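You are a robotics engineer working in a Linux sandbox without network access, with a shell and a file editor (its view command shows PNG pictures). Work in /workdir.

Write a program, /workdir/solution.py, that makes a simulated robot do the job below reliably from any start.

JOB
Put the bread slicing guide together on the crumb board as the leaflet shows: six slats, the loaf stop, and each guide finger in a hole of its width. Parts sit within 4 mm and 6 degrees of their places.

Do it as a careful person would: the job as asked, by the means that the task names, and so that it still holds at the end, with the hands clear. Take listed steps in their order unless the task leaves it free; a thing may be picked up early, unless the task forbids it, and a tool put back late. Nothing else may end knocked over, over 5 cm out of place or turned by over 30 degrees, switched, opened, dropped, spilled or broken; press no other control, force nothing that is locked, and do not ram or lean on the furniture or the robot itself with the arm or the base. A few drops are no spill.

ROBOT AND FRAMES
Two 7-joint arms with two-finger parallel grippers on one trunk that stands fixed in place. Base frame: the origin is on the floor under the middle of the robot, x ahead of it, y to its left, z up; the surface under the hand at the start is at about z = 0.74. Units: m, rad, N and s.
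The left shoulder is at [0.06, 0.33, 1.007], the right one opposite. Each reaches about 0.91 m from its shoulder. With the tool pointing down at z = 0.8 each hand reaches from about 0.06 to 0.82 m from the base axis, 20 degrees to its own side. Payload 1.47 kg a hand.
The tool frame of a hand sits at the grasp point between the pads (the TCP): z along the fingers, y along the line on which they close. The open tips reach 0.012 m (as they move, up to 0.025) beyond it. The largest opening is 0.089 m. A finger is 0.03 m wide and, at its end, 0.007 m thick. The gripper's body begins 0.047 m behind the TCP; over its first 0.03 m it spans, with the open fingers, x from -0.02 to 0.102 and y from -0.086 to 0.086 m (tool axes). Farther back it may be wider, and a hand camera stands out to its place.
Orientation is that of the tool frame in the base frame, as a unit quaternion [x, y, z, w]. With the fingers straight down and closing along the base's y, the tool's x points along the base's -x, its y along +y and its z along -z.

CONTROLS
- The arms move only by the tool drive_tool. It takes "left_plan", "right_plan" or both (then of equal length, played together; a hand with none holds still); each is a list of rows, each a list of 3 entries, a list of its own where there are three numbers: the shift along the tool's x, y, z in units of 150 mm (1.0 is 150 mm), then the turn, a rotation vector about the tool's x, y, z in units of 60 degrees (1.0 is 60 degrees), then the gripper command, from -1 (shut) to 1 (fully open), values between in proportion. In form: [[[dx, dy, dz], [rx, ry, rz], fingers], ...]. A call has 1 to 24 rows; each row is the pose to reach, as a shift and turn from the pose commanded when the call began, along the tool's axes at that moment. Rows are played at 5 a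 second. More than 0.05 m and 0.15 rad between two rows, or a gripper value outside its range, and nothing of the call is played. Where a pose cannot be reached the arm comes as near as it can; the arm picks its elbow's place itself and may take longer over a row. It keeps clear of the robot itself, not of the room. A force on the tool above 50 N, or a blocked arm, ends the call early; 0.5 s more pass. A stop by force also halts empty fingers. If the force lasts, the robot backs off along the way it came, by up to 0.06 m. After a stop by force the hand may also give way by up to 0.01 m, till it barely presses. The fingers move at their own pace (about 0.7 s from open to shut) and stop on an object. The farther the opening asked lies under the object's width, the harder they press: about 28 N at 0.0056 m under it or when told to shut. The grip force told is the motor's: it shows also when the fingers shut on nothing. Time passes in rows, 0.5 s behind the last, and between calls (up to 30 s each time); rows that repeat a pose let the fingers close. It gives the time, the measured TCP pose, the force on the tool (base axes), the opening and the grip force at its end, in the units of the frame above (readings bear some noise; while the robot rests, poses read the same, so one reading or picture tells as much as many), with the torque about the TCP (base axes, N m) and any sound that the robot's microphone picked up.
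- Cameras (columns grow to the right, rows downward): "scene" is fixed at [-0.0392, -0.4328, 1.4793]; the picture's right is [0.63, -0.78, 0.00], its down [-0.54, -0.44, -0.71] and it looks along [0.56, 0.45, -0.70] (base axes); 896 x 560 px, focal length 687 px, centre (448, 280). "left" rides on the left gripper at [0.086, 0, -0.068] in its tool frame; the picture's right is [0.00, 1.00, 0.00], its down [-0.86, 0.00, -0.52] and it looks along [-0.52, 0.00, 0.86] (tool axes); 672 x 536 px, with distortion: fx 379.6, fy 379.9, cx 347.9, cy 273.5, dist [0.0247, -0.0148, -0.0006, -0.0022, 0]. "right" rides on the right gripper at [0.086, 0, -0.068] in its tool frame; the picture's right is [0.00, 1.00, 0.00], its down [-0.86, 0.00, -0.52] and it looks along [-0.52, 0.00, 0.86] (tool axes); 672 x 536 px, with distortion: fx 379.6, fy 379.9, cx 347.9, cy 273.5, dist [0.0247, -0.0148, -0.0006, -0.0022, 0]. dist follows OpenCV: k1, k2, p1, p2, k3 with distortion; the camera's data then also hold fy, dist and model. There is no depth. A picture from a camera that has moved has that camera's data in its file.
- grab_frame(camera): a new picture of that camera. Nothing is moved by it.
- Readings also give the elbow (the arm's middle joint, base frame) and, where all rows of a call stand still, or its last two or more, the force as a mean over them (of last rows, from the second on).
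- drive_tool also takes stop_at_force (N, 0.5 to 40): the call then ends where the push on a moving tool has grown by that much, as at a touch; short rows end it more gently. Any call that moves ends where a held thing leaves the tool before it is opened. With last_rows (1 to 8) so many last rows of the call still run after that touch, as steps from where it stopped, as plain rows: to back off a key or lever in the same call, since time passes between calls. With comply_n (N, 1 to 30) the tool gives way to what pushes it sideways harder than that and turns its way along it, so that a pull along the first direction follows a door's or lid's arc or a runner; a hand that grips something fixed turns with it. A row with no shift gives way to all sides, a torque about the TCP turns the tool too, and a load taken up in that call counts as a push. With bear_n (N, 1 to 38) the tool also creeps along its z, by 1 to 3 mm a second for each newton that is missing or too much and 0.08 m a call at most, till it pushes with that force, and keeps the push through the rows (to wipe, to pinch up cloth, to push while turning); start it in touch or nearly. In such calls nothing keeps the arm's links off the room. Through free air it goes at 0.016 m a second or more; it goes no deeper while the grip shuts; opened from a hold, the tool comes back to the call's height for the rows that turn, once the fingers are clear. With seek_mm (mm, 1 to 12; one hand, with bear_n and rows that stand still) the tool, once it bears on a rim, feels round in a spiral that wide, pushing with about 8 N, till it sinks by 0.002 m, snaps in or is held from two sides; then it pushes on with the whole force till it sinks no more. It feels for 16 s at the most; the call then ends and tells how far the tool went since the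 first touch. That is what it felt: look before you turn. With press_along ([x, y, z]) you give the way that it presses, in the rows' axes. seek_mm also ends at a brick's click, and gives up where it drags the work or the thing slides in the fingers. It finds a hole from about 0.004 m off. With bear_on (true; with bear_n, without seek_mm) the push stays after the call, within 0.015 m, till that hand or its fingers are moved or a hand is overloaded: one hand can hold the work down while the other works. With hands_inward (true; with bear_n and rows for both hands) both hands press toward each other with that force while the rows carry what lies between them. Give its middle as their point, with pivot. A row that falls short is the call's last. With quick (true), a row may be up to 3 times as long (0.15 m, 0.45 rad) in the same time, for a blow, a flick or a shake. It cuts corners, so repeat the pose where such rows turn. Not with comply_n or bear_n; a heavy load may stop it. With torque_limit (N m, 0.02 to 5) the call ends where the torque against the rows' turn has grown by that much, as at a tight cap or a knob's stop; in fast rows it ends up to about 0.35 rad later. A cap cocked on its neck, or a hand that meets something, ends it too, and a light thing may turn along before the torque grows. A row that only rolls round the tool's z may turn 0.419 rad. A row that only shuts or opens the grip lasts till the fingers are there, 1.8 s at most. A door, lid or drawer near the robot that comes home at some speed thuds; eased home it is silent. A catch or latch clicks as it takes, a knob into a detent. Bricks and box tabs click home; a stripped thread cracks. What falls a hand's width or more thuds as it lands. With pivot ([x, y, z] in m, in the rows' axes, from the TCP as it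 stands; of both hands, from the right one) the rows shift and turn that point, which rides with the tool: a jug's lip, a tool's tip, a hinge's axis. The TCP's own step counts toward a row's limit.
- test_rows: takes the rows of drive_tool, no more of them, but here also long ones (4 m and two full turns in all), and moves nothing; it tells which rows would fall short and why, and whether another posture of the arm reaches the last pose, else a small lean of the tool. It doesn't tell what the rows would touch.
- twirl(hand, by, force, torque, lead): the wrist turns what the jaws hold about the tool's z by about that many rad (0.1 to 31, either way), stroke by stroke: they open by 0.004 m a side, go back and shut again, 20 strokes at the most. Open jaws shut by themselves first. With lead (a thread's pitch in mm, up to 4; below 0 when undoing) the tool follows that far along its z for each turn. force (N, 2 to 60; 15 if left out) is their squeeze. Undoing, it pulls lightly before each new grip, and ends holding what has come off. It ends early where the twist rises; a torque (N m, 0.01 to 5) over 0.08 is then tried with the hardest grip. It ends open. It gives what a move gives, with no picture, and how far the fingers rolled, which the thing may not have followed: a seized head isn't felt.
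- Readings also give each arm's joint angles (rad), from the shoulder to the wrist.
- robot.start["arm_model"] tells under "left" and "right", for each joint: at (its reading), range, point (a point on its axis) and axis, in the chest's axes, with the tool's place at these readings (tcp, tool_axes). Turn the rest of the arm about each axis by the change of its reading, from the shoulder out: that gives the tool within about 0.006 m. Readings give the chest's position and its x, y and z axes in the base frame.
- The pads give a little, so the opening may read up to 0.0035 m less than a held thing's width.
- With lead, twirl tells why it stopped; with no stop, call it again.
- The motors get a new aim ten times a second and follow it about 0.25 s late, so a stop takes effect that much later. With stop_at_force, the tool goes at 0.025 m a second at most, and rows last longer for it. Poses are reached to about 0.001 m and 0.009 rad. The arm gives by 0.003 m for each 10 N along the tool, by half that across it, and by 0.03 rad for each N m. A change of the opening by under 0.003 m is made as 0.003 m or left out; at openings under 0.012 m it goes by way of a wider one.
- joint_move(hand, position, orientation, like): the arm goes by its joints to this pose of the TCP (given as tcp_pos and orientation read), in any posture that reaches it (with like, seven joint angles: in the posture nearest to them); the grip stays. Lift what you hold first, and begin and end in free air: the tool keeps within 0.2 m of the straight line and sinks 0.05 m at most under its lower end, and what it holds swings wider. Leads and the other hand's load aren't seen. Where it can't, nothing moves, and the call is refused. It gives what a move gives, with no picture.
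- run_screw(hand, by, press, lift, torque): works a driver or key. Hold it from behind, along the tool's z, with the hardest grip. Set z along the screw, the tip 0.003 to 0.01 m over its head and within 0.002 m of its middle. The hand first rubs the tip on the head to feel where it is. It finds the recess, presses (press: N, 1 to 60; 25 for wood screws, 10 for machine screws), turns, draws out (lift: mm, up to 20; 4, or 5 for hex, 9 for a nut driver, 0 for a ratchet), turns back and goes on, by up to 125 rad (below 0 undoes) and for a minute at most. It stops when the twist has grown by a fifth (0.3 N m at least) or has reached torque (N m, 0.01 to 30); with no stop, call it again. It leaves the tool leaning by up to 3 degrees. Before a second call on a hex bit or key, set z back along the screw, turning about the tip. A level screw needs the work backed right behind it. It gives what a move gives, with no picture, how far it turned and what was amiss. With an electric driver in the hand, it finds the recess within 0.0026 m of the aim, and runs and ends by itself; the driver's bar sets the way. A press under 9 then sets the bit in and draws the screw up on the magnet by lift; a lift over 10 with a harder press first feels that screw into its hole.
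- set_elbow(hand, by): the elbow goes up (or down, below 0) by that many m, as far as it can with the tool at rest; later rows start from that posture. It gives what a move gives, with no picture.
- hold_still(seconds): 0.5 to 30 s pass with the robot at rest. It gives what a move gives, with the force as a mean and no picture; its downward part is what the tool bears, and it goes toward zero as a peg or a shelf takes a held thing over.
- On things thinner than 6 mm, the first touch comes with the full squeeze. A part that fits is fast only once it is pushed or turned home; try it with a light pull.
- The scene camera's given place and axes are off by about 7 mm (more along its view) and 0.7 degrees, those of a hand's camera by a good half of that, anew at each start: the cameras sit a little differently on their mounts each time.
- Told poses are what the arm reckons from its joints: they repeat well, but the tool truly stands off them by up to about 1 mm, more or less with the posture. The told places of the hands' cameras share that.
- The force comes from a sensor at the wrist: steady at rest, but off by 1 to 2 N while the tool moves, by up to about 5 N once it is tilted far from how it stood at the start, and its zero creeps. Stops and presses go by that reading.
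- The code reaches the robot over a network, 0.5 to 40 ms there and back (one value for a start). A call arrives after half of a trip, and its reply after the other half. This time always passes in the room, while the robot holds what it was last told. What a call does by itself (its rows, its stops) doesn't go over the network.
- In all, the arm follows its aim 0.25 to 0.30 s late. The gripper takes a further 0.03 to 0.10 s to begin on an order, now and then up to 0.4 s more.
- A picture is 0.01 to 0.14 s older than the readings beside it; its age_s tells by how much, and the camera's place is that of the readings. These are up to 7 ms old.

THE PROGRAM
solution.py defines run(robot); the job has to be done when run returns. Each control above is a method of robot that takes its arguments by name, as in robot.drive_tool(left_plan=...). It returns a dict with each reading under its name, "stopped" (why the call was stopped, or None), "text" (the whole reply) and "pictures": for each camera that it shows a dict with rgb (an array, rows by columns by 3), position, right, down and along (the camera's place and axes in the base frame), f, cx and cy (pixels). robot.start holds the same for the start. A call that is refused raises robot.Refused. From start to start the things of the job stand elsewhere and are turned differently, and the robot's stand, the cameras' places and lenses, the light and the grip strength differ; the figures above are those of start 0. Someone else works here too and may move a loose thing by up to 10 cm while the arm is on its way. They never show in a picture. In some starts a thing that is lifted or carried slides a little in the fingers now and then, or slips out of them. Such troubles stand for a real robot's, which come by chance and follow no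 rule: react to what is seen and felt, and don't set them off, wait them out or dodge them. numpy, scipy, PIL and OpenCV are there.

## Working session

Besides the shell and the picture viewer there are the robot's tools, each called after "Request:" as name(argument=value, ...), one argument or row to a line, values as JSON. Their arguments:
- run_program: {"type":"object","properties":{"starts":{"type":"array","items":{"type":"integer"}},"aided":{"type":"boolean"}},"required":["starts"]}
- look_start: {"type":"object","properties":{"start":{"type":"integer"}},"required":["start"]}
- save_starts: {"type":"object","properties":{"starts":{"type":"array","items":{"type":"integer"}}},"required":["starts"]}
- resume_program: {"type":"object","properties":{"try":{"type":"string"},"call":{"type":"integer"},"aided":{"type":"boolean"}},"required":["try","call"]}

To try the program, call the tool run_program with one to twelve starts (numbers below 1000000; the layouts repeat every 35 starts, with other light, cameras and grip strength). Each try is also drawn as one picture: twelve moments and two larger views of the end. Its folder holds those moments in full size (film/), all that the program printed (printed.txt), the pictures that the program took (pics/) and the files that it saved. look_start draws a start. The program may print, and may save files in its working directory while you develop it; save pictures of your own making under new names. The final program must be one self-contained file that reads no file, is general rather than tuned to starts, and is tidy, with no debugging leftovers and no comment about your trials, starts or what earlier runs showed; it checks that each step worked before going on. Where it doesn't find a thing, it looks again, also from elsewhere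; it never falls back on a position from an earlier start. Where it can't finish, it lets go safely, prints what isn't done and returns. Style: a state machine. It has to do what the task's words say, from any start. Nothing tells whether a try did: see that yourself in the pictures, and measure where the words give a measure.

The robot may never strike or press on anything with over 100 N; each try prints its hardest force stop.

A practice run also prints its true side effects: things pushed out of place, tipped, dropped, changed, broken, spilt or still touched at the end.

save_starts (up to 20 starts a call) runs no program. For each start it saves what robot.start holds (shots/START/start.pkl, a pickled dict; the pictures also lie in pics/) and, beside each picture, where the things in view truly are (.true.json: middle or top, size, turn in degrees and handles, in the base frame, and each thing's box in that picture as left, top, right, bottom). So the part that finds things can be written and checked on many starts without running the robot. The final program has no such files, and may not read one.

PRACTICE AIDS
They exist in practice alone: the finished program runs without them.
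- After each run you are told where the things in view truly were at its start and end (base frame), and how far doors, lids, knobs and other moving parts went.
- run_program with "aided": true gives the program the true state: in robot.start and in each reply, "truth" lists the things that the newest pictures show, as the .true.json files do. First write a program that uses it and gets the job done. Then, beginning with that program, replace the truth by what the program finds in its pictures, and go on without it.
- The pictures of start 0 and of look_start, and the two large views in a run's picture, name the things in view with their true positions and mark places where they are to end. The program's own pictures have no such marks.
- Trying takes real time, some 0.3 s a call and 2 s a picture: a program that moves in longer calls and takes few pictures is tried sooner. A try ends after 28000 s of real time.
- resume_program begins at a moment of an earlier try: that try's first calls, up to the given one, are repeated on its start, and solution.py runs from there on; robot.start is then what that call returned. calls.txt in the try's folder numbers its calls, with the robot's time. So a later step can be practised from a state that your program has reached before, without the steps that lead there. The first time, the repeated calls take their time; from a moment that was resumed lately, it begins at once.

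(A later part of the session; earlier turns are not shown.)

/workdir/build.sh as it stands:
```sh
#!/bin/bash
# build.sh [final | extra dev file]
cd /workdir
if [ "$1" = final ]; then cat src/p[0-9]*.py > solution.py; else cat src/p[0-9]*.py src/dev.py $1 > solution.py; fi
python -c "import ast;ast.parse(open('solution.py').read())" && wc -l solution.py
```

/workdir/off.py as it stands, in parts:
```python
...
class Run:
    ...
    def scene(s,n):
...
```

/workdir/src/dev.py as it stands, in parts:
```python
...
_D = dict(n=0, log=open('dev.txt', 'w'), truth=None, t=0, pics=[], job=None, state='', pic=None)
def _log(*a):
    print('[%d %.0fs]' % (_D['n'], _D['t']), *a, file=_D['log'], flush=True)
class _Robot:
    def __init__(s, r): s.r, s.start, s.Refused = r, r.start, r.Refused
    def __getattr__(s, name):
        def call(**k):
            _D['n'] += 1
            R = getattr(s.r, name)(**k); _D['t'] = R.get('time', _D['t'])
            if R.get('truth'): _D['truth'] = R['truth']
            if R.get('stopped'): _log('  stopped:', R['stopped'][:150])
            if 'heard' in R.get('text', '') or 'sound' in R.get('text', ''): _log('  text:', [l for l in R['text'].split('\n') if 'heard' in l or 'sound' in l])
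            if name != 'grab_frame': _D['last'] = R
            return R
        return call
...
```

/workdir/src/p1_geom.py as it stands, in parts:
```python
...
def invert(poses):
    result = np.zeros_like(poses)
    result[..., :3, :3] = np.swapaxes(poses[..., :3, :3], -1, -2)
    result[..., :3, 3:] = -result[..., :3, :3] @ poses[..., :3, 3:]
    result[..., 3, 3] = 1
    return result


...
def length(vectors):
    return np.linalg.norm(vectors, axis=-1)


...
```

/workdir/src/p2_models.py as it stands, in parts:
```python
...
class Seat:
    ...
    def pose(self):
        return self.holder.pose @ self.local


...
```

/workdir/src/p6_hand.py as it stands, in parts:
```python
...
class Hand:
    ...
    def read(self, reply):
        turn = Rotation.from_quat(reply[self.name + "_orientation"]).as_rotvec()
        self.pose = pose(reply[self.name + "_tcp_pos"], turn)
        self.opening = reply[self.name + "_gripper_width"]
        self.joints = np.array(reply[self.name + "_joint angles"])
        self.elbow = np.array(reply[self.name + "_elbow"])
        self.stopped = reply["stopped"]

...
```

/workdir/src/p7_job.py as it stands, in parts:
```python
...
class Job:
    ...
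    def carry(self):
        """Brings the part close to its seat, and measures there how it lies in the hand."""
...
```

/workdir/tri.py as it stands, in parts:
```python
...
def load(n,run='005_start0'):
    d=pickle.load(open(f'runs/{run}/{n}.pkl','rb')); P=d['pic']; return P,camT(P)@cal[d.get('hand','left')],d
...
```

```bash
cd /workdir && python - <<'EOF'
s=open('src/dev.py').read()
s=s.replace('''            if R.get('truth'): _D['truth'] = R['truth']
''','''            if R.get('truth'): _D['truth'] = R['truth']; _watch(R['truth'], name)
''')
s=s.replace('''class _Robot:''','''def _watch(truth, call):
    j = _D['job']; seen = _D.setdefault('seen', [])
    if j is None: return
    held = None
    for h in j.hands:
        if h.load:
            c = [t for t in truth if t['name'].replace('board slat', 'slat') == h.load.kind.name]
            want = (h.pose @ h.load.pose)[:3, 3]
            held = min(c, key=lambda t: length(want - t['centre']), default=None)
            if held and length(want - held['centre']) > .03: held = None
            if held and call == 'grab_frame': _log('  T held', carry(invert(h.pose), np.array(held['centre'])) * 1e3, 'believed', h.load.pose[:3, 3] * 1e3, 'tilt', held.get('tilt'))
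    for t in truth:
        key = (t['name'], np.array(t['centre']))
        if t is not held and not any(n == key[0] and length(c - key[1]) < .0025 for n, c in seen):
            seen.append(key)
            if _D['n'] > 36 and not any(length(p.position - key[1]) < .003 for p in j.scene.parts): _log('  T NEW', t['name'], t['centre'], 'yaw', t.get('yaw'), 'tilt', t.get('tilt'))
class _Robot:''')
s=s.replace("if R.get('stopped'): _log('  stopped:', R['stopped'][:150])","if R.get('stopped') and 'changed by as much' not in R['stopped']: _log('  stopped:', R['stopped'][:250])")
open('src/dev.py','w').write(s)
EOF
./build.sh
```

```text
1576 solution.py
```

Request:
run_program(
  starts=[1,2,3,4,5,6,7,8,10,11,12,13],
  aided=true,
)

```text
start 1: the program ran to its end; ended at 796 s after 597 calls; force stops 0; side effects: none; picture: runs/009_start1/film.png
truly, at the start (base frame, m): crumb board middle [0.645, 0.173, 0.756], turned -86.0 degrees; board slat middle [0.477, 0.178, 0.746], turned 38.0 degrees; board slat middle [0.568, -0.105, 0.746], turned -4.0 degrees; board slat middle [0.458, 0.4, 0.746], turned 170.0 degrees; board slat middle [0.478, 0.026, 0.746], turned 146.0 degrees; board slat middle [0.543, 0.404, 0.746], turned 9.0 degrees; board slat middle [0.554, -0.219, 0.746], turned -91.0 degrees; loaf stop middle [0.803, 0.082, 0.78], turned 11.0 degrees; narrow guide finger middle [0.755, -0.131, 0.798], turned -95.0 degrees; narrow guide finger middle [0.704, -0.067, 0.798], turned -95.0 degrees; medium guide finger middle [0.76, -0.072, 0.798], turned -95.0 degrees; medium guide finger middle [0.75, -0.191, 0.798], turned -95.0 degrees; wide guide finger middle [0.694, -0.186, 0.798], turned -95.0 degrees; wide guide finger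 middle [0.699, -0.126, 0.798], turned -95.0 degrees; narrow guide finger middle [0.633, 0.421, 0.798], turned -78.0 degrees; narrow guide finger middle [0.687, 0.432, 0.798], turned -78.0 degrees
truly, at the end (base frame, m): crumb board middle [0.645, 0.173, 0.756], turned -86.0 degrees; board slat middle [0.644, 0.183, 0.766], turned 94.0 degrees; board slat middle [0.639, 0.26, 0.766], turned -86.0 degrees; board slat middle [0.647, 0.144, 0.766], turned -86.0 degrees; board slat middle [0.641, 0.221, 0.766], turned 94.0 degrees; board slat middle [0.65, 0.105, 0.766], turned 94.0 degrees; board slat middle [0.652, 0.066, 0.766], turned -86.0 degrees; loaf stop middle [0.636, 0.292, 0.79], turned 94.0 degrees; narrow guide finger middle [0.558, 0.252, 0.802], turned 4.0 degrees; narrow guide finger middle [0.557, 0.268, 0.802], turned -176.0 degrees; medium guide finger middle [0.56, 0.233, 0.802], turned -86.0 degrees; medium guide finger middle [0.561, 0.211, 0.802], turned -86.0 degrees; wide guide finger middle [0.565, 0.155, 0.802], turned -86.0 degrees; wide guide finger middle [0.563, 0.185, 0.802], turned -86.0 degrees; narrow guide finger middle [0.717, 0.279, 0.802], turned 94.0 degrees; narrow guide finger middle [0.718, 0.263, 0.802], turned 4.0 degrees
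The slicing guide is put together.

start 2: the program ran to its end; ended at 420 s after 303 calls; force stops 0; side effects: guide slat4 is still touched; picture: runs/009_start2/film.png
truly, at the start (base frame, m): crumb board middle [0.561, 0.022, 0.756], turned -96.0 degrees; board slat middle [0.407, 0.082, 0.746], turned 168.0 degrees; board slat middle [0.4, -0.201, 0.746], turned -10.0 degrees; board slat middle [0.487, 0.255, 0.746], turned -66.0 degrees; board slat middle [0.465, -0.335, 0.746], turned -71.0 degrees; board slat middle [0.51, 0.411, 0.746], turned 73.0 degrees; board slat middle [0.737, -0.433, 0.746], turned 101.0 degrees; loaf stop middle [0.727, 0.031, 0.78], turned 17.0 degrees; narrow guide finger middle [0.727, -0.247, 0.798], turned -78.0 degrees; narrow guide finger middle [0.659, -0.2, 0.798], turned -78.0 degrees; medium guide finger middle [0.714, -0.189, 0.798], turned -78.0 degrees; medium guide finger middle [0.739, -0.306, 0.798], turned -78.0 degrees; wide guide finger middle [0.684, -0.318, 0.798], turned -78.0 degrees; wide guide finger middle [0.672, -0.259, 0.798], turned -78.0 degrees; narrow guide finger middle [0.624, 0.228, 0.798], turned -87.0 degrees; narrow guide finger middle [0.68, 0.231, 0.798], turned -87.0 degrees
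truly, at the end (base frame, m): crumb board middle [0.561, 0.022, 0.756], turned -96.0 degrees; board slat middle [0.407, 0.082, 0.746], turned 168.0 degrees; board slat middle [0.4, -0.201, 0.746], turned -10.0 degrees; board slat middle [0.487, 0.255, 0.746], turned -66.0 degrees; board slat middle [0.465, -0.335, 0.746], turned -71.0 degrees; board slat middle [0.58, 0.21, 0.878], turned -96.0 degrees; board slat middle [0.737, -0.433, 0.746], turned 101.0 degrees; loaf stop middle [0.727, 0.031, 0.78], turned 17.0 degrees; narrow guide finger middle [0.727, -0.247, 0.798], turned -78.0 degrees; narrow guide finger middle [0.659, -0.2, 0.798], turned -78.0 degrees; medium guide finger middle [0.714, -0.189, 0.798], turned -78.0 degrees; medium guide finger middle [0.739, -0.306, 0.798], turned -78.0 degrees; wide guide finger middle [0.684, -0.318, 0.798], turned -78.0 degrees; wide guide finger middle [0.672, -0.259, 0.798], turned -78.0 degrees; narrow guide finger middle [0.624, 0.228, 0.798], turned -87.0 degrees; narrow guide finger middle [0.68, 0.231, 0.798], turned -87.0 degrees
carry: the slat cannot be made out in the hand
carry: the slat cannot be made out in the hand
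carry: the slat cannot be made out in the hand
carry: the slat cannot be made out in the hand
survey: the left hand did not get there: stopped in row 9 (left hand): the held thing left the tool; the commanded pose is now the measured one
carry: the slat cannot be made out in the hand
carry: the slat cannot be made out in the hand
carry: the slat cannot be made out in the hand
carry: the slat cannot be made out in the hand
Not done: slat (step 2), slat (step 2), slat (step 2), slat (step 2), slat (step 2), slat (step 2), loaf stop (step 3), narrow guide finger (step 4), narrow guide finger (step 4), medium guide finger (step 4), medium guide finger (step 4), wide guide finger (step 4), wide guide finger (step 4), narrow guide finger (step 5), narrow guide finger (step 5), medium guide finger (step 5), medium guide finger (step 5), wide guide finger (step 5), wide guide finger (step 5)

start 3: the program ran to its end; ended at 308 s after 216 calls; force stops 0; side effects: none; picture: runs/009_start3/film.png
truly, at the start (base frame, m): crumb board middle [0.588, -0.014, 0.756], turned -90.0 degrees; board slat middle [0.401, -0.021, 0.746], turned 160.0 degrees; board slat middle [0.402, -0.201, 0.746], turned 171.0 degrees; board slat middle [0.478, 0.288, 0.746], turned -90.0 degrees; board slat middle [0.488, -0.25, 0.746], turned -12.0 degrees; board slat middle [0.525, 0.422, 0.746], turned 14.0 degrees; board slat middle [0.547, -0.253, 0.746], turned 0.0 degrees; loaf stop middle [0.719, 0.055, 0.78], turned 2.0 degrees; narrow guide finger middle [0.712, -0.304, 0.798], turned -83.0 degrees; narrow guide finger middle [0.65, -0.251, 0.798], turned -83.0 degrees; medium guide finger middle [0.705, -0.245, 0.798], turned -83.0 degrees; medium guide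 finger middle [0.72, -0.364, 0.798], turned -83.0 degrees; wide guide finger middle [0.664, -0.371, 0.798], turned -83.0 degrees; wide guide finger middle [0.657, -0.311, 0.798], turned -83.0 degrees; narrow guide finger middle [0.675, 0.255, 0.798], turned -86.0 degrees; narrow guide finger middle [0.731, 0.258, 0.798], turned -86.0 degrees
truly, at the end (base frame, m): crumb board middle [0.588, -0.014, 0.756], turned -90.0 degrees; board slat middle [0.401, -0.021, 0.746], turned 160.0 degrees; board slat middle [0.402, -0.201, 0.746], turned 171.0 degrees; board slat middle [0.51, 0.217, 0.752], turned 97.0 degrees; board slat middle [0.488, -0.25, 0.746], turned -12.0 degrees; board slat middle [0.525, 0.422, 0.746], turned 14.0 degrees; board slat middle [0.547, -0.253, 0.746], turned 0.0 degrees; loaf stop middle [0.719, 0.055, 0.78], turned 2.0 degrees; narrow guide finger middle [0.712, -0.304, 0.798], turned -83.0 degrees; narrow guide finger middle [0.65, -0.251, 0.798], turned -83.0 degrees; medium guide finger middle [0.705, -0.245, 0.798], turned -83.0 degrees; medium guide finger middle [0.72, -0.364, 0.798], turned -83.0 degrees; wide guide finger middle [0.664, -0.371, 0.798], turned -83.0 degrees; wide guide finger middle [0.657, -0.311, 0.798], turned -83.0 degrees; narrow guide finger middle [0.675, 0.255, 0.798], turned -86.0 degrees; narrow guide finger middle [0.731, 0.258, 0.798], turned -86.0 degrees
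carry: the left hand did not get there: stopped in row 4 (left hand): the held thing left the tool; the commanded pose is now the measured one
locate: not found: slat
locate: not found: slat
locate: not found: slat
locate: not found: slat
locate: not found: slat
locate: not found: slat
locate: not found: slat
locate: not found: slat
Not done: slat (step 2), slat (step 2), slat (step 2), slat (step 2), slat (step 2), slat (step 2), loaf stop (step 3), narrow guide finger (step 4), narrow guide finger (step 4), medium guide finger (step 4), medium guide finger (step 4), wide guide finger (step 4), wide guide finger (step 4), narrow guide finger (step 5), narrow guide finger (step 5), medium guide finger (step 5), medium guide finger (step 5), wide guide finger (step 5), wide guide finger (step 5)

start 4: the program ran to its end; ended at 443 s after 304 calls; force stops 0; side effects: guide slat1 is still touched; picture: runs/009_start4/film.png
truly, at the start (base frame, m): crumb board middle [0.518, 0.119, 0.756], turned 86.0 degrees; board slat middle [0.351, -0.032, 0.746], turned 171.0 degrees; board slat middle [0.386, -0.231, 0.746], turned 179.0 degrees; board slat middle [0.522, 0.379, 0.746], turned -44.0 degrees; board slat middle [0.446, -0.173, 0.746], turned 8.0 degrees; board slat middle [0.376, 0.158, 0.746], turned 3.0 degrees; board slat middle [0.55, -0.181, 0.746], turned -174.0 degrees; loaf stop middle [0.66, 0.043, 0.78], turned -7.0 degrees; narrow guide finger middle [0.684, -0.152, 0.798], turned -83.0 degrees; narrow guide finger middle [0.621, -0.1, 0.798], turned -83.0 degrees; medium guide finger middle [0.676, -0.093, 0.798], turned -83.0 degrees; medium guide finger middle [0.691, -0.212, 0.798], turned -83.0 degrees; wide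 guide finger middle [0.635, -0.219, 0.798], turned -83.0 degrees; wide guide finger middle [0.628, -0.159, 0.798], turned -83.0 degrees; narrow guide finger middle [0.657, 0.326, 0.798], turned -92.0 degrees; narrow guide finger middle [0.713, 0.324, 0.798], turned -92.0 degrees
truly, at the end (base frame, m): crumb board middle [0.518, 0.119, 0.756], turned 86.0 degrees; board slat middle [0.351, -0.032, 0.746], turned 171.0 degrees; board slat middle [0.572, 0.127, 0.882], turned 86.0 degrees; board slat middle [0.522, 0.379, 0.746], turned -44.0 degrees; board slat middle [0.446, -0.173, 0.746], turned 8.0 degrees; board slat middle [0.376, 0.158, 0.746], turned 3.0 degrees; board slat middle [0.55, -0.181, 0.746], turned -174.0 degrees; loaf stop middle [0.66, 0.043, 0.78], turned -7.0 degrees; narrow guide finger middle [0.684, -0.152, 0.798], turned -83.0 degrees; narrow guide finger middle [0.621, -0.1, 0.798], turned -83.0 degrees; medium guide finger middle [0.676, -0.093, 0.798], turned -83.0 degrees; medium guide finger middle [0.691, -0.212, 0.798], turned -83.0 degrees; wide guide finger middle [0.635, -0.219, 0.798], turned -83.0 degrees; wide guide finger middle [0.628, -0.159, 0.798], turned -83.0 degrees; narrow guide finger middle [0.657, 0.326, 0.798], turned -92.0 degrees; narrow guide finger middle [0.713, 0.324, 0.798], turned -92.0 degrees
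carry: the slat cannot be made out in the hand
carry: the slat cannot be made out in the hand
carry: the slat cannot be made out in the hand
carry: the slat cannot be made out in the hand
locate: not found: medium guide finger
carry: the slat cannot be made out in the hand
carry: the slat cannot be made out in the hand
carry: the slat cannot be made out in the hand
carry: the slat cannot be made out in the hand
Not done: slat (step 2), slat (step 2), slat (step 2), slat (step 2), slat (step 2), slat (step 2), loaf stop (step 3), narrow guide finger (step 4), narrow guide finger (step 4), medium guide finger (step 4), medium guide finger (step 4), wide guide finger (step 4), wide guide finger (step 4), narrow guide finger (step 5), narrow guide finger (step 5), medium guide finger (step 5), medium guide finger (step 5), wide guide finger (step 5), wide guide finger (step 5)

start 5: the program ran to its end; ended at 398 s after 281 calls; force stops 0; side effects: guide slat2 is still touched; picture: runs/009_start5/film.png
truly, at the start (base frame, m): crumb board middle [0.574, -0.02, 0.756], turned -91.0 degrees; board slat middle [0.845, 0.355, 0.746], turned -22.0 degrees; board slat middle [0.405, -0.281, 0.746], turned -177.0 degrees; board slat middle [0.484, 0.194, 0.746], turned -136.0 degrees; board slat middle [0.526, -0.285, 0.746], turned -4.0 degrees; board slat middle [0.583, 0.363, 0.746], turned -15.0 degrees; board slat middle [0.725, -0.343, 0.746], turned 169.0 degrees; loaf stop middle [0.695, -0.058, 0.78], turned -2.0 degrees; narrow guide finger middle [0.637, -0.273, 0.798], turned -93.0 degrees; narrow guide finger middle [0.585, -0.21, 0.798], turned -93.0 degrees; medium guide finger middle [0.641, -0.213, 0.798], turned -93.0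 degrees; medium guide finger middle [0.634, -0.333, 0.798], turned -93.0 degrees; wide guide finger middle [0.578, -0.33, 0.798], turned -93.0 degrees; wide guide finger middle [0.582, -0.27, 0.798], turned -93.0 degrees; narrow guide finger middle [0.671, 0.167, 0.798], turned -84.0 degrees; narrow guide finger middle [0.727, 0.173, 0.798], turned -84.0 degrees
truly, at the end (base frame, m): crumb board middle [0.574, -0.02, 0.756], turned -91.0 degrees; board slat middle [0.405, -0.281, 0.746], turned -177.0 degrees; board slat middle [0.578, 0.168, 0.882], turned 89.0 degrees; board slat middle [0.526, -0.285, 0.746], turned -4.0 degrees; board slat middle [0.583, 0.363, 0.746], turned -15.0 degrees; board slat middle [0.725, -0.343, 0.746], turned 169.0 degrees; loaf stop middle [0.695, -0.058, 0.78], turned -2.0 degrees; narrow guide finger middle [0.637, -0.273, 0.798], turned -93.0 degrees; narrow guide finger middle [0.585, -0.21, 0.798], turned -93.0 degrees; medium guide finger middle [0.641, -0.213, 0.798], turned -93.0 degrees; medium guide finger middle [0.634, -0.333, 0.798], turned -93.0 degrees; wide guide finger middle [0.578, -0.33, 0.798], turned -93.0 degrees; wide guide finger middle [0.582, -0.27, 0.798], turned -93.0 degrees; narrow guide finger middle [0.671, 0.167, 0.798], turned -84.0 degrees; medium guide finger middle [0.664, 0.227, 0.798], turned -84.0 degrees; wide guide finger middle [0.658, 0.286, 0.798], turned -84.0 degrees
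carry: the slat cannot be made out in the hand
carry: the slat cannot be made out in the hand
locate: not found: slat
carry: the slat cannot be made out in the hand
carry: the slat cannot be made out in the hand
carry: the slat cannot be made out in the hand
carry: the slat cannot be made out in the hand
locate: not found: slat
carry: the slat cannot be made out in the hand
Not done: slat (step 2), slat (step 2), slat (step 2), slat (step 2), slat (step 2), slat (step 2), loaf stop (step 3), narrow guide finger (step 4), narrow guide finger (step 4), medium guide finger (step 4), medium guide finger (step 4), wide guide finger (step 4), wide guide finger (step 4), narrow guide finger (step 5), narrow guide finger (step 5), medium guide finger (step 5), medium guide finger (step 5), wide guide finger (step 5), wide guide finger (step 5)

start 6: the program ran to its end; ended at 865 s after 634 calls; force stops 0; side effects: none; picture: runs/009_start6/film.png
truly, at the start (base frame, m): crumb board middle [0.58, -0.073, 0.756], turned 20.0 degrees; board slat middle [0.465, 0.232, 0.746], turned -172.0 degrees; board slat middle [0.548, -0.31, 0.746], turned -64.0 degrees; board slat middle [0.562, 0.318, 0.746], turned -43.0 degrees; board slat middle [0.548, -0.464, 0.746], turned -80.0 degrees; board slat middle [0.889, 0.277, 0.746], turned 8.0 degrees; board slat middle [0.85, -0.383, 0.746], turned 11.0 degrees; loaf stop middle [0.772, -0.041, 0.78], turned -5.0 degrees; narrow guide finger middle [0.754, -0.323, 0.798], turned -94.0 degrees; narrow guide finger middle [0.703, -0.259, 0.798], turned -94.0 degrees; medium guide finger middle [0.759, -0.263, 0.798], turned -94.0 degrees; medium guide finger middle [0.75, -0.383, 0.798], turned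 -94.0 degrees; wide guide finger middle [0.694, -0.379, 0.798], turned -94.0 degrees; wide guide finger middle [0.698, -0.319, 0.798], turned -94.0 degrees; narrow guide finger middle [0.676, 0.212, 0.798], turned -86.0 degrees; narrow guide finger middle [0.732, 0.216, 0.798], turned -86.0 degrees
truly, at the end (base frame, m): crumb board middle [0.58, -0.073, 0.756], turned 20.0 degrees; board slat middle [0.497, -0.104, 0.766], turned 20.0 degrees; board slat middle [0.607, -0.063, 0.766], turned 20.0 degrees; board slat middle [0.534, -0.09, 0.766], turned -160.0 degrees; board slat middle [0.571, -0.077, 0.766], turned -160.0 degrees; board slat middle [0.644, -0.051, 0.766], turned -160.0 degrees; loaf stop middle [0.468, -0.114, 0.79], turned 20.0 degrees; narrow guide finger middle [0.512, -0.183, 0.802], turned -70.0 degrees; narrow guide finger middle [0.527, -0.177, 0.802], turned -70.0 degrees; medium guide finger middle [0.545, -0.171, 0.802], turned -160.0 degrees; medium guide finger middle [0.566, -0.164, 0.802], turned 20.0 degrees; wide guide finger middle [0.619, -0.145, 0.802], turned -160.0 degrees; wide guide finger middle [0.59, -0.155, 0.802], turned -160.0 degrees; narrow guide finger middle [0.473, -0.027, 0.802], turned -70.0 degrees; narrow guide finger middle [0.457, -0.032, 0.802], turned -70.0 degrees; medium guide finger middle [0.491, -0.021, 0.802], turned 20.0 degrees
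locate: the leaflet is not to be seen
grip: the jaws did not close on the slat
The slicing guide is put together.

start 7: the program ran to its end; ended at 769 s after 551 calls; force stops 0; side effects: none; picture: runs/009_start7/film.png
truly, at the start (base frame, m): crumb board middle [0.53, 0.093, 0.756], turned 149.0 degrees; board slat middle [0.507, 0.51, 0.746], turned 112.0 degrees; board slat middle [0.427, -0.191, 0.746], turned 147.0 degrees; board slat middle [0.466, 0.354, 0.746], turned -25.0 degrees; board slat middle [0.531, -0.184, 0.746], turned -160.0 degrees; board slat middle [0.565, 0.365, 0.746], turned -22.0 degrees; board slat middle [0.794, -0.215, 0.746], turned 146.0 degrees; loaf stop middle [0.734, 0.002, 0.78], turned 9.0 degrees; narrow guide finger middle [0.672, -0.209, 0.798], turned -88.0 degrees; narrow guide finger middle [0.614, -0.151, 0.798], turned -88.0 degrees; medium guide finger middle [0.67, -0.149, 0.798], turned -88.0 degrees; medium guide finger middle [0.675, -0.269, 0.798], turned -88.0 degrees; wide guide finger middle [0.619, -0.271, 0.798], turned -88.0 degrees; wide guide finger middle [0.616, -0.211, 0.798], turned -88.0 degrees; narrow guide finger middle [0.713, 0.303, 0.798], turned -83.0 degrees; narrow guide finger middle [0.768, 0.309, 0.798], turned -83.0 degrees
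truly, at the end (base frame, m): crumb board middle [0.53, 0.093, 0.756], turned 149.0 degrees; board slat middle [0.606, 0.047, 0.766], turned -31.0 degrees; board slat middle [0.538, 0.088, 0.766], turned -31.0 degrees; board slat middle [0.505, 0.108, 0.766], turned 149.0 degrees; board slat middle [0.572, 0.068, 0.766], turned -31.0 degrees; board slat middle [0.472, 0.128, 0.766], turned -31.0 degrees; board slat middle [0.439, 0.148, 0.766], turned 149.0 degrees; loaf stop middle [0.632, 0.032, 0.79], turned 149.0 degrees; narrow guide finger middle [0.672, -0.209, 0.798], turned -88.0 degrees; narrow guide finger middle [0.614, -0.151, 0.798], turned -88.0 degrees; medium guide finger middle [0.526, 0.002, 0.802], turned -31.0 degrees; medium guide finger middle [0.531, -0.076, 0.749], turned 68.0 degrees; wide guide finger middle [0.478, 0.031, 0.802], turned 149.0 degrees; wide guide finger middle [0.504, 0.015, 0.802], turned -31.0 degrees; narrow guide finger middle [0.713, 0.303, 0.798], turned -83.0 degrees; narrow guide finger middle [0.768, 0.309, 0.798], turned -83.0 degrees
carry: the right hand did not get there: stopped in row 7 (right hand): the held thing left the tool; the commanded pose is now the measured one
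carry: the right hand did not get there: stopped in row 10 (right hand): the held thing left the tool; the commanded pose is now the measured one
locate: not found: medium guide finger
locate: not found: medium guide finger
locate: not found: medium guide finger
locate: not found: medium guide finger
locate: not found: medium guide finger
locate: not found: medium guide finger
locate: not found: medium guide finger
locate: not found: medium guide finger
Not done: narrow guide finger (step 4), narrow guide finger (step 4), medium guide finger (step 4), narrow guide finger (step 5), narrow guide finger (step 5), medium guide finger (step 5), medium guide finger (step 5), wide guide finger (step 5), wide guide finger (step 5)

start 8: the program ran to its end; ended at 867 s after 628 calls; force stops 0; side effects: none; picture: runs/009_start8/film.png
truly, at the start (base frame, m): crumb board middle [0.492, 0.064, 0.756], turned -86.0 degrees; board slat middle [0.405, 0.322, 0.746], turned 26.0 degrees; board slat middle [0.306, -0.205, 0.746], turned 11.0 degrees; board slat middle [0.317, 0.029, 0.746], turned 36.0 degrees; board slat middle [0.394, -0.172, 0.746], turned -8.0 degrees; board slat middle [0.672, 0.434, 0.746], turned -174.0 degrees; board slat middle [0.448, -0.177, 0.746], turned -1.0 degrees; loaf stop middle [0.636, 0.117, 0.78], turned -5.0 degrees; narrow guide finger middle [0.615, -0.199, 0.798], turned -75.0 degrees; narrow guide finger middle [0.545, -0.156, 0.798], turned -75.0 degrees; medium guide finger middle [0.599, -0.141, 0.798], turned -75.0 degrees; medium guide finger middle [0.631, -0.257, 0.798], turned -75.0 degrees; wide guide finger middle [0.577, -0.272, 0.798], turned -75.0 degrees; wide guide finger middle [0.561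, -0.214, 0.798], turned -75.0 degrees; narrow guide finger middle [0.535, 0.306, 0.798], turned -89.0 degrees; narrow guide finger middle [0.591, 0.306, 0.798], turned -89.0 degrees
truly, at the end (base frame, m): crumb board middle [0.492, 0.064, 0.756], turned -86.0 degrees; board slat middle [0.495, 0.035, 0.766], turned 94.0 degrees; board slat middle [0.492, 0.074, 0.766], turned 94.0 degrees; board slat middle [0.497, -0.004, 0.766], turned 94.0 degrees; board slat middle [0.486, 0.152, 0.766], turned 94.0 degrees; board slat middle [0.489, 0.113, 0.766], turned -86.0 degrees; board slat middle [0.5, -0.043, 0.766], turned 94.0 degrees; loaf stop middle [0.484, 0.183, 0.79], turned -86.0 degrees; narrow guide finger middle [0.406, 0.143, 0.802], turned 94.0 degrees; narrow guide finger middle [0.405, 0.159, 0.802], turned -176.0 degrees; medium guide finger middle [0.407, 0.124, 0.802], turned 94.0 degrees; medium guide finger middle [0.409, 0.102, 0.802], turned -86.0 degrees; wide guide finger middle [0.573, 0.058, 0.802], turned -86.0 degrees; narrow guide finger middle [0.564, 0.171, 0.802], turned 94.0 degrees; narrow guide finger middle [0.565, 0.155, 0.802], turned 94.0 degrees; medium guide finger middle [0.567, 0.135, 0.802], turned -86.0 degrees
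carry: the left hand did not get there: stopped in row 5 (left hand): the held thing left the tool; the commanded pose is now the measured one
The slicing guide is put together.

start 10: the program ran to its end; ended at 405 s after 280 calls; force stops 0; side effects: guide slat5 is still touched; picture: runs/009_start10/film.png
truly, at the start (base frame, m): crumb board middle [0.538, 0.112, 0.756], turned -85.0 degrees; board slat middle [0.454, 0.327, 0.746], turned -60.0 degrees; board slat middle [0.453, -0.074, 0.746], turned -91.0 degrees; board slat middle [0.369, 0.194, 0.746], turned 11.0 degrees; board slat middle [0.365, -0.227, 0.746], turned 27.0 degrees; board slat middle [0.507, 0.468, 0.746], turned -151.0 degrees; board slat middle [0.493, -0.227, 0.746], turned -20.0 degrees; loaf stop middle [0.673, 0.059, 0.78], turned -4.0 degrees; narrow guide finger middle [0.662, -0.175, 0.798], turned -89.0 degrees; narrow guide finger middle [0.605, -0.116, 0.798], turned -89.0 degrees; medium guide finger middle [0.661, -0.115, 0.798], turned -89.0 degrees; medium guide finger middle [0.663, -0.235, 0.798], turned -89.0 degrees; wide guide finger middle [0.607, -0.236, 0.798], turned -89.0 degrees; wide guide finger middle [0.606, -0.176, 0.798], turned -89.0 degrees; narrow guide finger middle [0.626, 0.328, 0.798], turned -100.0 degrees; narrow guide finger middle [0.681, 0.318, 0.798], turned -100.0 degrees
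truly, at the end (base frame, m): crumb board middle [0.538, 0.112, 0.756], turned -85.0 degrees; board slat middle [0.454, 0.327, 0.746], turned -60.0 degrees; board slat middle [0.453, -0.074, 0.746], turned -91.0 degrees; board slat middle [0.369, 0.194, 0.746], turned 11.0 degrees; board slat middle [0.365, -0.227, 0.746], turned 27.0 degrees; board slat middle [0.507, 0.468, 0.746], turned -151.0 degrees; board slat middle [0.475, -0.442, 1.037], turned -105.0 degrees; loaf stop middle [0.673, 0.059, 0.78], turned -4.0 degrees; narrow guide finger middle [0.662, -0.175, 0.798], turned -89.0 degrees; narrow guide finger middle [0.605, -0.116, 0.798], turned -89.0 degrees; medium guide finger middle [0.661, -0.115, 0.798], turned -89.0 degrees; medium guide finger middle [0.663, -0.235, 0.798], turned -89.0 degrees; wide guide finger middle [0.607, -0.236, 0.798], turned -89.0 degrees; wide guide finger middle [0.606, -0.176, 0.798], turned -89.0 degrees; narrow guide finger middle [0.626, 0.328, 0.798], turned -100.0 degrees; narrow guide finger middle [0.681, 0.318, 0.798], turned -100.0 degrees
carry: the slat cannot be made out in the hand
carry: the slat cannot be made out in the hand
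carry: the slat cannot be made out in the hand
locate: not found: slat
carry: the slat cannot be made out in the hand
carry: the slat cannot be made out in the hand
carry: the slat cannot be made out in the hand
carry: the slat cannot be made out in the hand
locate: not found: slat
Not done: slat (step 2), slat (step 2), slat (step 2), slat (step 2), slat (step 2), slat (step 2), loaf stop (step 3), narrow guide finger (step 4), narrow guide finger (step 4), medium guide finger (step 4), medium guide finger (step 4), wide guide finger (step 4), wide guide finger (step 4), narrow guide finger (step 5), narrow guide finger (step 5), medium guide finger (step 5), medium guide finger (step 5), wide guide finger (step 5), wide guide finger (step 5)

start 11: the program ran to its end; ended at 571 s after 405 calls; force stops 0; side effects: none; picture: runs/009_start11/film.png
truly, at the start (base frame, m): crumb board middle [0.645, -0.054, 0.756], turned -91.0 degrees; board slat middle [0.486, 0.266, 0.746], turned -23.0 degrees; board slat middle [0.441, -0.25, 0.746], turned 179.0 degrees; board slat middle [0.477, 0.036, 0.746], turned 179.0 degrees; board slat middle [0.536, -0.303, 0.746], turned 170.0 degrees; board slat middle [0.789, 0.177, 0.746], turned -14.0 degrees; board slat middle [0.64, -0.372, 0.746], turned 178.0 degrees; loaf stop middle [0.787, -0.034, 0.78], turned 16.0 degrees; narrow guide finger middle [0.782, -0.359, 0.798], turned -103.0 degrees; narrow guide finger middle [0.741, -0.288, 0.798], turned -103.0 degrees; medium guide finger middle [0.796, -0.301, 0.798], turned -103.0 degrees; medium guide finger middle [0.768, -0.418, 0.798], turned -103.0 degrees; wide guide finger middle [0.714, -0.405, 0.798], turned -103.0 degrees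; wide guide finger middle [0.727, -0.346, 0.798], turned -103.0 degrees; narrow guide finger middle [0.648, 0.157, 0.798], turned -64.0 degrees; narrow guide finger middle [0.698, 0.182, 0.798], turned -64.0 degrees
truly, at the end (base frame, m): crumb board middle [0.645, -0.054, 0.756], turned -91.0 degrees; board slat middle [0.646, 0.035, 0.766], turned -90.0 degrees; board slat middle [0.645, -0.043, 0.766], turned 90.0 degrees; board slat middle [0.646, -0.005, 0.766], turned -91.0 degrees; board slat middle [0.644, -0.083, 0.766], turned 89.0 degrees; board slat middle [0.644, -0.161, 0.766], turned -91.0 degrees; board slat middle [0.644, -0.122, 0.766], turned -91.0 degrees; loaf stop middle [0.646, 0.066, 0.79], turned 89.0 degrees; narrow guide finger middle [0.782, -0.359, 0.798], turned -103.0 degrees; narrow guide finger middle [0.741, -0.288, 0.798], turned -103.0 degrees; medium guide finger middle [0.796, -0.301, 0.798], turned -103.0 degrees; medium guide finger middle [0.768, -0.418, 0.798], turned -103.0 degrees; wide guide finger middle [0.45, -0.357, 0.746], turned -104.0 degrees; wide guide finger middle [0.727, -0.346, 0.798], turned -103.0 degrees; narrow guide finger middle [0.648, 0.157, 0.798], turned -64.0 degrees; narrow guide finger middle [0.698, 0.182, 0.798], turned -64.0 degrees
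carry: the right hand did not get there: it fell short
recover: the right hand did not get there: stopped in row 14 (right hand): the held thing left the tool; the commanded pose is now the measured one
locate: not found: wide guide finger
locate: not found: wide guide finger
locate: not found: wide guide finger
locate: not found: wide guide finger
locate: not found: wide guide finger
locate: not found: wide guide finger
locate: not found: wide guide finger
Not done: narrow guide finger (step 4), narrow guide finger (step 4), medium guide finger (step 4), medium guide finger (step 4), wide guide finger (step 4), wide guide finger (step 4), narrow guide finger (step 5), narrow guide finger (step 5), medium guide finger (step 5), medium guide finger (step 5), wide guide finger (step 5), wide guide finger (step 5)

start 12: the program ran to its end; ended at 808 s after 579 calls; force stops 0; side effects: none; picture: runs/009_start12/film.png
truly, at the start (base frame, m): crumb board middle [0.536, 0.091, 0.756], turned -88.0 degrees; board slat middle [0.371, 0.092, 0.746], turned -10.0 degrees; board slat middle [0.36, -0.145, 0.746], turned -147.0 degrees; board slat middle [0.474, 0.5, 0.746], turned -113.0 degrees; board slat middle [0.503, -0.189, 0.746], turned -129.0 degrees; board slat middle [0.434, 0.367, 0.746], turned -139.0 degrees; board slat middle [0.57, -0.361, 0.746], turned -64.0 degrees; loaf stop middle [0.677, 0.14, 0.78], turned 15.0 degrees; narrow guide finger middle [0.707, -0.165, 0.798], turned -77.0 degrees; narrow guide finger middle [0.639, -0.12, 0.798], turned -77.0 degrees; medium guide finger middle [0.694, -0.107, 0.798], turned -77.0 degrees; medium guide finger middle [0.721, -0.224, 0.798], turned -77.0 degrees; wide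 guide finger middle [0.667, -0.237, 0.798], turned -77.0 degrees; wide guide finger middle [0.653, -0.178, 0.798], turned -77.0 degrees; narrow guide finger middle [0.62, 0.351, 0.798], turned -73.0 degrees; narrow guide finger middle [0.674, 0.367, 0.798], turned -73.0 degrees
truly, at the end (base frame, m): crumb board middle [0.536, 0.091, 0.756], turned -88.0 degrees; board slat middle [0.539, 0.023, 0.766], turned 92.0 degrees; board slat middle [0.534, 0.14, 0.766], turned 92.0 degrees; board slat middle [0.54, -0.016, 0.766], turned 92.0 degrees; board slat middle [0.537, 0.062, 0.766], turned -88.0 degrees; board slat middle [0.534, 0.179, 0.766], turned -88.0 degrees; board slat middle [0.536, 0.101, 0.766], turned 92.0 degrees; loaf stop middle [0.532, 0.21, 0.79], turned 92.0 degrees; narrow guide finger middle [0.453, 0.174, 0.802], turned 92.0 degrees; narrow guide finger middle [0.453, 0.189, 0.802], turned 92.0 degrees; medium guide finger middle [0.454, 0.154, 0.802], turned 92.0 degrees; medium guide finger middle [0.455, 0.132, 0.802], turned -88.0 degrees; wide guide finger middle [0.456, 0.106, 0.802], turned 92.0 degrees; wide guide finger middle [0.457, 0.077, 0.802], turned 92.0 degrees; narrow guide finger middle [0.614, 0.178, 0.802], turned -178.0 degrees; narrow guide finger middle [0.613, 0.195, 0.802], turned 92.0 degrees
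The slicing guide is put together.

start 13: the program ran to its end; ended at 369 s after 257 calls; force stops 0; side effects: none; picture: runs/009_start13/film.png
truly, at the start (base frame, m): crumb board middle [0.592, 0.059, 0.756], turned -100.0 degrees; board slat middle [0.418, 0.181, 0.746], turned -178.0 degrees; board slat middle [0.495, -0.169, 0.746], turned -112.0 degrees; board slat middle [0.5, 0.321, 0.746], turned -11.0 degrees; board slat middle [0.488, -0.273, 0.746], turned 101.0 degrees; board slat middle [0.577, 0.319, 0.746], turned -176.0 degrees; board slat middle [0.626, -0.364, 0.746], turned -99.0 degrees; loaf stop middle [0.739, 0.053, 0.78], turned 3.0 degrees; narrow guide finger middle [0.697, -0.218, 0.798], turned -91.0 degrees; narrow guide finger middle [0.643, -0.157, 0.798], turned -91.0 degrees; medium guide finger middle [0.699, -0.158, 0.798], turned -91.0 degrees; medium guide finger middle [0.696, -0.278, 0.798], turned -91.0 degrees; wide guide finger middle [0.64, -0.277, 0.798], turned -91.0 degrees; wide guide finger middle [0.641, -0.217, 0.798], turned -91.0 degrees; narrow guide finger middle [0.658, 0.26, 0.798], turned -84.0 degrees; narrow guide finger middle [0.714, 0.265, 0.798], turned -84.0 degrees
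truly, at the end (base frame, m): crumb board middle [0.592, 0.059, 0.756], turned -100.0 degrees; board slat middle [0.418, 0.181, 0.746], turned -178.0 degrees; board slat middle [0.495, -0.169, 0.746], turned -112.0 degrees; board slat middle [0.5, 0.321, 0.746], turned -11.0 degrees; board slat middle [0.488, -0.273, 0.746], turned 101.0 degrees; board slat middle [0.577, 0.319, 0.746], turned -176.0 degrees; board slat middle [0.585, 0.127, 0.769], turned 83.0 degrees; loaf stop middle [0.739, 0.053, 0.78], turned 3.0 degrees; narrow guide finger middle [0.697, -0.218, 0.798], turned -91.0 degrees; narrow guide finger middle [0.643, -0.157, 0.798], turned -91.0 degrees; medium guide finger middle [0.699, -0.158, 0.798], turned -91.0 degrees; medium guide finger middle [0.696, -0.278, 0.798], turned -91.0 degrees; wide guide finger middle [0.64, -0.277, 0.798], turned -91.0 degrees; wide guide finger middle [0.641, -0.217, 0.798], turned -91.0 degrees; narrow guide finger middle [0.658, 0.26, 0.798], turned -84.0 degrees; narrow guide finger middle [0.714, 0.265, 0.798], turned -84.0 degrees
carry: the slat cannot be made out in the hand
carry: the slat cannot be made out in the hand
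carry: the slat cannot be made out in the hand
carry: the slat cannot be made out in the hand
carry: the right hand did not get there: stopped in row 16 (right hand): the held thing left the tool; the commanded pose is now the measured one
locate: not found: slat
locate: not found: slat
locate: not found: slat
locate: not found: slat
Not done: slat (step 2), slat (step 2), slat (step 2), slat (step 2), slat (step 2), slat (step 2), loaf stop (step 3), narrow guide finger (step 4), narrow guide finger (step 4), medium guide finger (step 4), medium guide finger (step 4), wide guide finger (step 4), wide guide finger (step 4), narrow guide finger (step 5), narrow guide finger (step 5), medium guide finger (step 5), medium guide finger (step 5), wide guide finger (step 5), wide guide finger (step 5)
```

```bash
cd /workdir && for n in 1 2 3 4 5 6 7 8 10 11 12 13; do echo "== $n"; grep -E "T NEW|stopped|text|grip RAISED|fell short" runs/009_start$n/dev.txt | grep -v "carry RAISED" | cut -c1-150 | head -8; done
```

```text
== 1
[51 95s]   T NEW board slat [0.567, -0.105, 0.882] yaw -4.0 tilt 0
[52 98s]   T NEW board slat [0.64, 0.261, 0.882] yaw -86.0 tilt 1
[54 100s]   T NEW board slat [0.638, 0.26, 0.786] yaw -86.0 tilt 0
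[80 136s]   T NEW board slat [0.477, 0.026, 0.882] yaw 146.0 tilt 0
[81 138s]   T NEW board slat [0.645, 0.173, 0.88] yaw 95.0 tilt 0
[83 140s]   T NEW board slat [0.641, 0.222, 0.881] yaw 94.0 tilt 0
[84 142s]   T NEW board slat [0.64, 0.222, 0.785] yaw 94.0 tilt 0
[110 175s]   T NEW board slat [0.477, 0.178, 0.882] yaw 37.0 tilt 0
== 2
[52 99s]   T NEW board slat [0.51, 0.411, 0.881] yaw 73.0 tilt 0
[53 102s]   T NEW board slat [0.543, 0.248, 0.88] yaw -19.0 tilt 0
[54 105s]   T NEW board slat [0.57, 0.11, 0.881] yaw -96.0 tilt 0
[56 107s]   T NEW board slat [0.574, 0.16, 0.881] yaw -96.0 tilt 0
[58 108s]   T NEW board slat [0.566, 0.06, 0.881] yaw -96.0 tilt 1
[60 110s]   T NEW board slat [0.579, 0.21, 0.88] yaw -95.0 tilt 0
[62 112s]   T NEW board slat [0.559, 0.01, 0.881] yaw -96.0 tilt 0
[64 115s]   T NEW board slat [0.475, 0.444, 1.04] yaw -75.0 tilt 31
== 3
[52 95s]   T NEW board slat [0.478, 0.288, 0.881] yaw -90.0 tilt 0
[53 96s]   T NEW board slat [0.51, 0.217, 0.752] yaw 97.0 tilt 90
[53 96s]   stopped: stopped in row 4 (left hand): the held thing left the tool; the commanded pose is now the measured one
[53 96s]   text: ['heard: thud']
== 4
[40 82s]   T NEW board slat [0.379, -0.178, 0.746] yaw 179.0 tilt 0
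[48 90s]   T NEW board slat [0.387, -0.178, 0.746] yaw 179.0 tilt 0
[49 91s]   T NEW board slat [0.388, -0.178, 0.755] yaw 179.0 tilt 0
[50 93s]   T NEW board slat [0.387, -0.177, 0.883] yaw 179.0 tilt 0
[51 96s]   T NEW board slat [0.563, 0.028, 0.882] yaw 86.0 tilt 1
[53 98s]   T NEW board slat [0.56, -0.023, 0.882] yaw 85.0 tilt 0
[55 99s]   T NEW board slat [0.557, -0.072, 0.883] yaw 86.0 tilt 1
[57 100s]   T NEW board slat [0.568, 0.077, 0.882] yaw 86.0 tilt 1
== 5
[52 99s]   T NEW board slat [0.484, 0.194, 0.881] yaw -136.0 tilt 0
[53 104s]   T NEW board slat [0.577, 0.067, 0.881] yaw 89.0 tilt 0
[55 105s]   T NEW board slat [0.575, 0.017, 0.881] yaw 89.0 tilt 1
[57 107s]   T NEW board slat [0.578, 0.117, 0.881] yaw 89.0 tilt 0
[59 108s]   T NEW board slat [0.574, -0.034, 0.881] yaw 89.0 tilt 0
[61 110s]   T NEW board slat [0.578, 0.167, 0.881] yaw 89.0 tilt 1
[63 113s]   T NEW board slat [0.474, 0.444, 1.039] yaw 106.0 tilt 31
[65 115s]   T NEW board slat [0.446, 0.469, 1.039] yaw 110.0 tilt 32
== 6
[69 116s]   T NEW board slat [0.465, 0.232, 0.882] yaw -172.0 tilt 0
[70 120s]   T NEW board slat [0.483, 0.059, 0.881] yaw -73.0 tilt 0
[71 123s]   T NEW board slat [0.497, -0.103, 0.88] yaw 20.0 tilt 1
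[73 126s]   T NEW board slat [0.497, -0.104, 0.786] yaw 20.0 tilt 1
[97 153s]   T NEW board slat [0.561, 0.319, 0.881] yaw -44.0 tilt 0
[98 158s]   T NEW board slat [0.534, -0.09, 0.882] yaw -160.0 tilt 1
[100 160s]   T NEW board slat [0.534, -0.09, 0.785] yaw -160.0 tilt 0
[132 200s]   T NEW board slat [0.548, -0.464, 0.882] yaw -80.0 tilt 0
== 7
[51 93s]   T NEW board slat [0.507, 0.51, 0.881] yaw 112.0 tilt 0
[52 98s]   T NEW board slat [0.605, 0.047, 0.881] yaw -31.0 tilt 0
[54 99s]   T NEW board slat [0.562, 0.073, 0.88] yaw -31.0 tilt 0
[56 100s]   T NEW board slat [0.648, 0.02, 0.881] yaw -31.0 tilt 0
[58 102s]   T NEW board slat [0.681, 0.0, 0.881] yaw -31.0 tilt 0
[61 105s]   T NEW board slat [0.606, 0.047, 0.785] yaw -31.0 tilt 0
[85 138s]   stopped: stopped in row 7 (right hand): the held thing left the tool; the commanded pose is now the measured one
[85 138s]   text: ['heard: thud']
== 8
[51 93s]   T NEW board slat [0.395, -0.172, 0.883] yaw -8.0 tilt 0
[52 97s]   T NEW board slat [0.488, 0.152, 0.879] yaw 94.0 tilt 0
[56 101s]   T NEW board slat [0.486, 0.153, 0.785] yaw 94.0 tilt 0
[81 132s]   T NEW board slat [0.671, 0.435, 0.881] yaw -173.0 tilt 0
[82 136s]   T NEW board slat [0.493, 0.062, 0.881] yaw -86.0 tilt 1
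[84 138s]   T NEW board slat [0.489, 0.114, 0.88] yaw -86.0 tilt 0
[85 139s]   T NEW board slat [0.488, 0.113, 0.784] yaw -86.0 tilt 0
[109 166s]   T NEW board slat [0.305, -0.204, 0.882] yaw 11.0 tilt 0
== 10
[51 98s]   T NEW board slat [0.493, -0.227, 0.882] yaw -20.0 tilt 0
[52 100s]   T NEW board slat [0.536, 0.122, 0.883] yaw -85.0 tilt 0
[54 102s]   T NEW board slat [0.542, 0.072, 0.882] yaw -85.0 tilt 0
[56 103s]   T NEW board slat [0.533, 0.172, 0.881] yaw -85.0 tilt 0
[58 104s]   T NEW board slat [0.516, 0.207, 0.881] yaw -85.0 tilt 0
[60 106s]   T NEW board slat [0.546, 0.021, 0.881] yaw -85.0 tilt 0
[63 110s]   T NEW board slat [0.473, -0.442, 1.035] yaw -105.0 tilt 31
[73 122s]   T NEW board slat [0.446, -0.467, 1.038] yaw -110.0 tilt 31
== 11
[51 94s]   T NEW board slat [0.486, 0.265, 0.882] yaw -23.0 tilt 0
[52 97s]   T NEW board slat [0.647, 0.034, 0.882] yaw -90.0 tilt 0
[54 98s]   T NEW board slat [0.645, -0.015, 0.881] yaw -91.0 tilt 0
[56 100s]   T NEW board slat [0.646, 0.084, 0.882] yaw -91.0 tilt 0
[58 101s]   T NEW board slat [0.644, -0.065, 0.881] yaw -90.0 tilt 0
[60 103s]   T NEW board slat [0.647, 0.135, 0.882] yaw -91.0 tilt 0
[63 107s]   T NEW board slat [0.646, 0.035, 0.785] yaw -90.0 tilt 0
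[88 139s]   T NEW board slat [0.477, 0.036, 0.882] yaw 179.0 tilt 0
== 12
[48 91s]   T NEW board slat [0.435, 0.367, 0.881] yaw -139.0 tilt 0
[49 93s]   T NEW board slat [0.533, 0.179, 0.881] yaw -89.0 tilt 0
[51 96s]   T NEW board slat [0.534, 0.18, 0.786] yaw -88.0 tilt 0
[74 125s]   T NEW board slat [0.361, -0.144, 0.882] yaw -147.0 tilt 0
[75 130s]   T NEW board slat [0.535, 0.09, 0.88] yaw 92.0 tilt 0
[77 132s]   T NEW board slat [0.534, 0.14, 0.882] yaw 92.0 tilt 1
[78 133s]   T NEW board slat [0.533, 0.14, 0.786] yaw 92.0 tilt 1
[102 163s]   T NEW board slat [0.57, -0.361, 0.882] yaw -64.0 tilt 0
== 13
[51 93s]   T NEW board slat [0.625, -0.365, 0.881] yaw -99.0 tilt 0
[52 96s]   T NEW board slat [0.594, 0.069, 0.881] yaw -100.0 tilt 0
[54 97s]   T NEW board slat [0.603, 0.118, 0.881] yaw -101.0 tilt 0
[56 99s]   T NEW board slat [0.585, 0.019, 0.88] yaw -101.0 tilt 0
[58 100s]   T NEW board slat [0.583, 0.141, 0.881] yaw -100.0 tilt 0
[60 102s]   T NEW board slat [0.576, -0.029, 0.881] yaw -100.0 tilt 0
[63 106s]   T NEW board slat [0.476, -0.443, 1.037] yaw -106.0 tilt 31
[73 118s]   T NEW board slat [0.446, -0.467, 1.038] yaw -110.0 tilt 31
```

```bash
cd /workdir && cat > slides.py <<'EOF'
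import re,sys,glob,numpy as np
for f in sorted(glob.glob(f'runs/{sys.argv[1]}_start*/dev.txt'),key=lambda f:int(f.split('start')[1].split('/')[0])):
    out=[];cur=None;first=None
    for l in open(f):
        if 'choose' in l and ' at ' in l and 'open None' not in l: cur=l.split(') ')[1].split(' at ')[0]; first=None
        m=re.search(r'T held \[(.*?)\] believed \[(.*?)\] tilt (\S+)',l)
        if m:
            a,b=(np.array(x.split(),float) for x in m.groups()[:2])
            if first is None: first=b; last=b
            if np.abs(a-last).max()>1.8: out.append(f"{l.split(']')[0]}] {cur} d={(a-last).round(1)} tilt {m.group(3)}"); last=a
    print(f.split('/')[1],len(out)); [print('    ',o) for o in out[:7]]
EOF
python slides.py 009
```

```text
009_start1 0
009_start2 1
     [295 414s] left slat d=[ 0.8 -0.2  3.8] tilt 0
009_start3 0
009_start4 0
009_start5 0
009_start6 1
     [255 382s] left slat d=[ 2.6 -0.3  1.2] tilt 1
009_start7 0
009_start8 3
     [57 101s] left slat d=[ 1.4 -0.4  2.1] tilt 0
     [83 136s] left slat d=[0.5 0.  2. ] tilt 1
     [139 204s] left slat d=[ 2.2 -0.1 -0.6] tilt 0
009_start10 0
009_start11 1
     [258 375s] right wide guide finger d=[-0.2 -0.3  2.9] tilt 1
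009_start12 0
009_start13 1
     [143 213s] right slat d=[-2.   0.2  3.5] tilt 0
```

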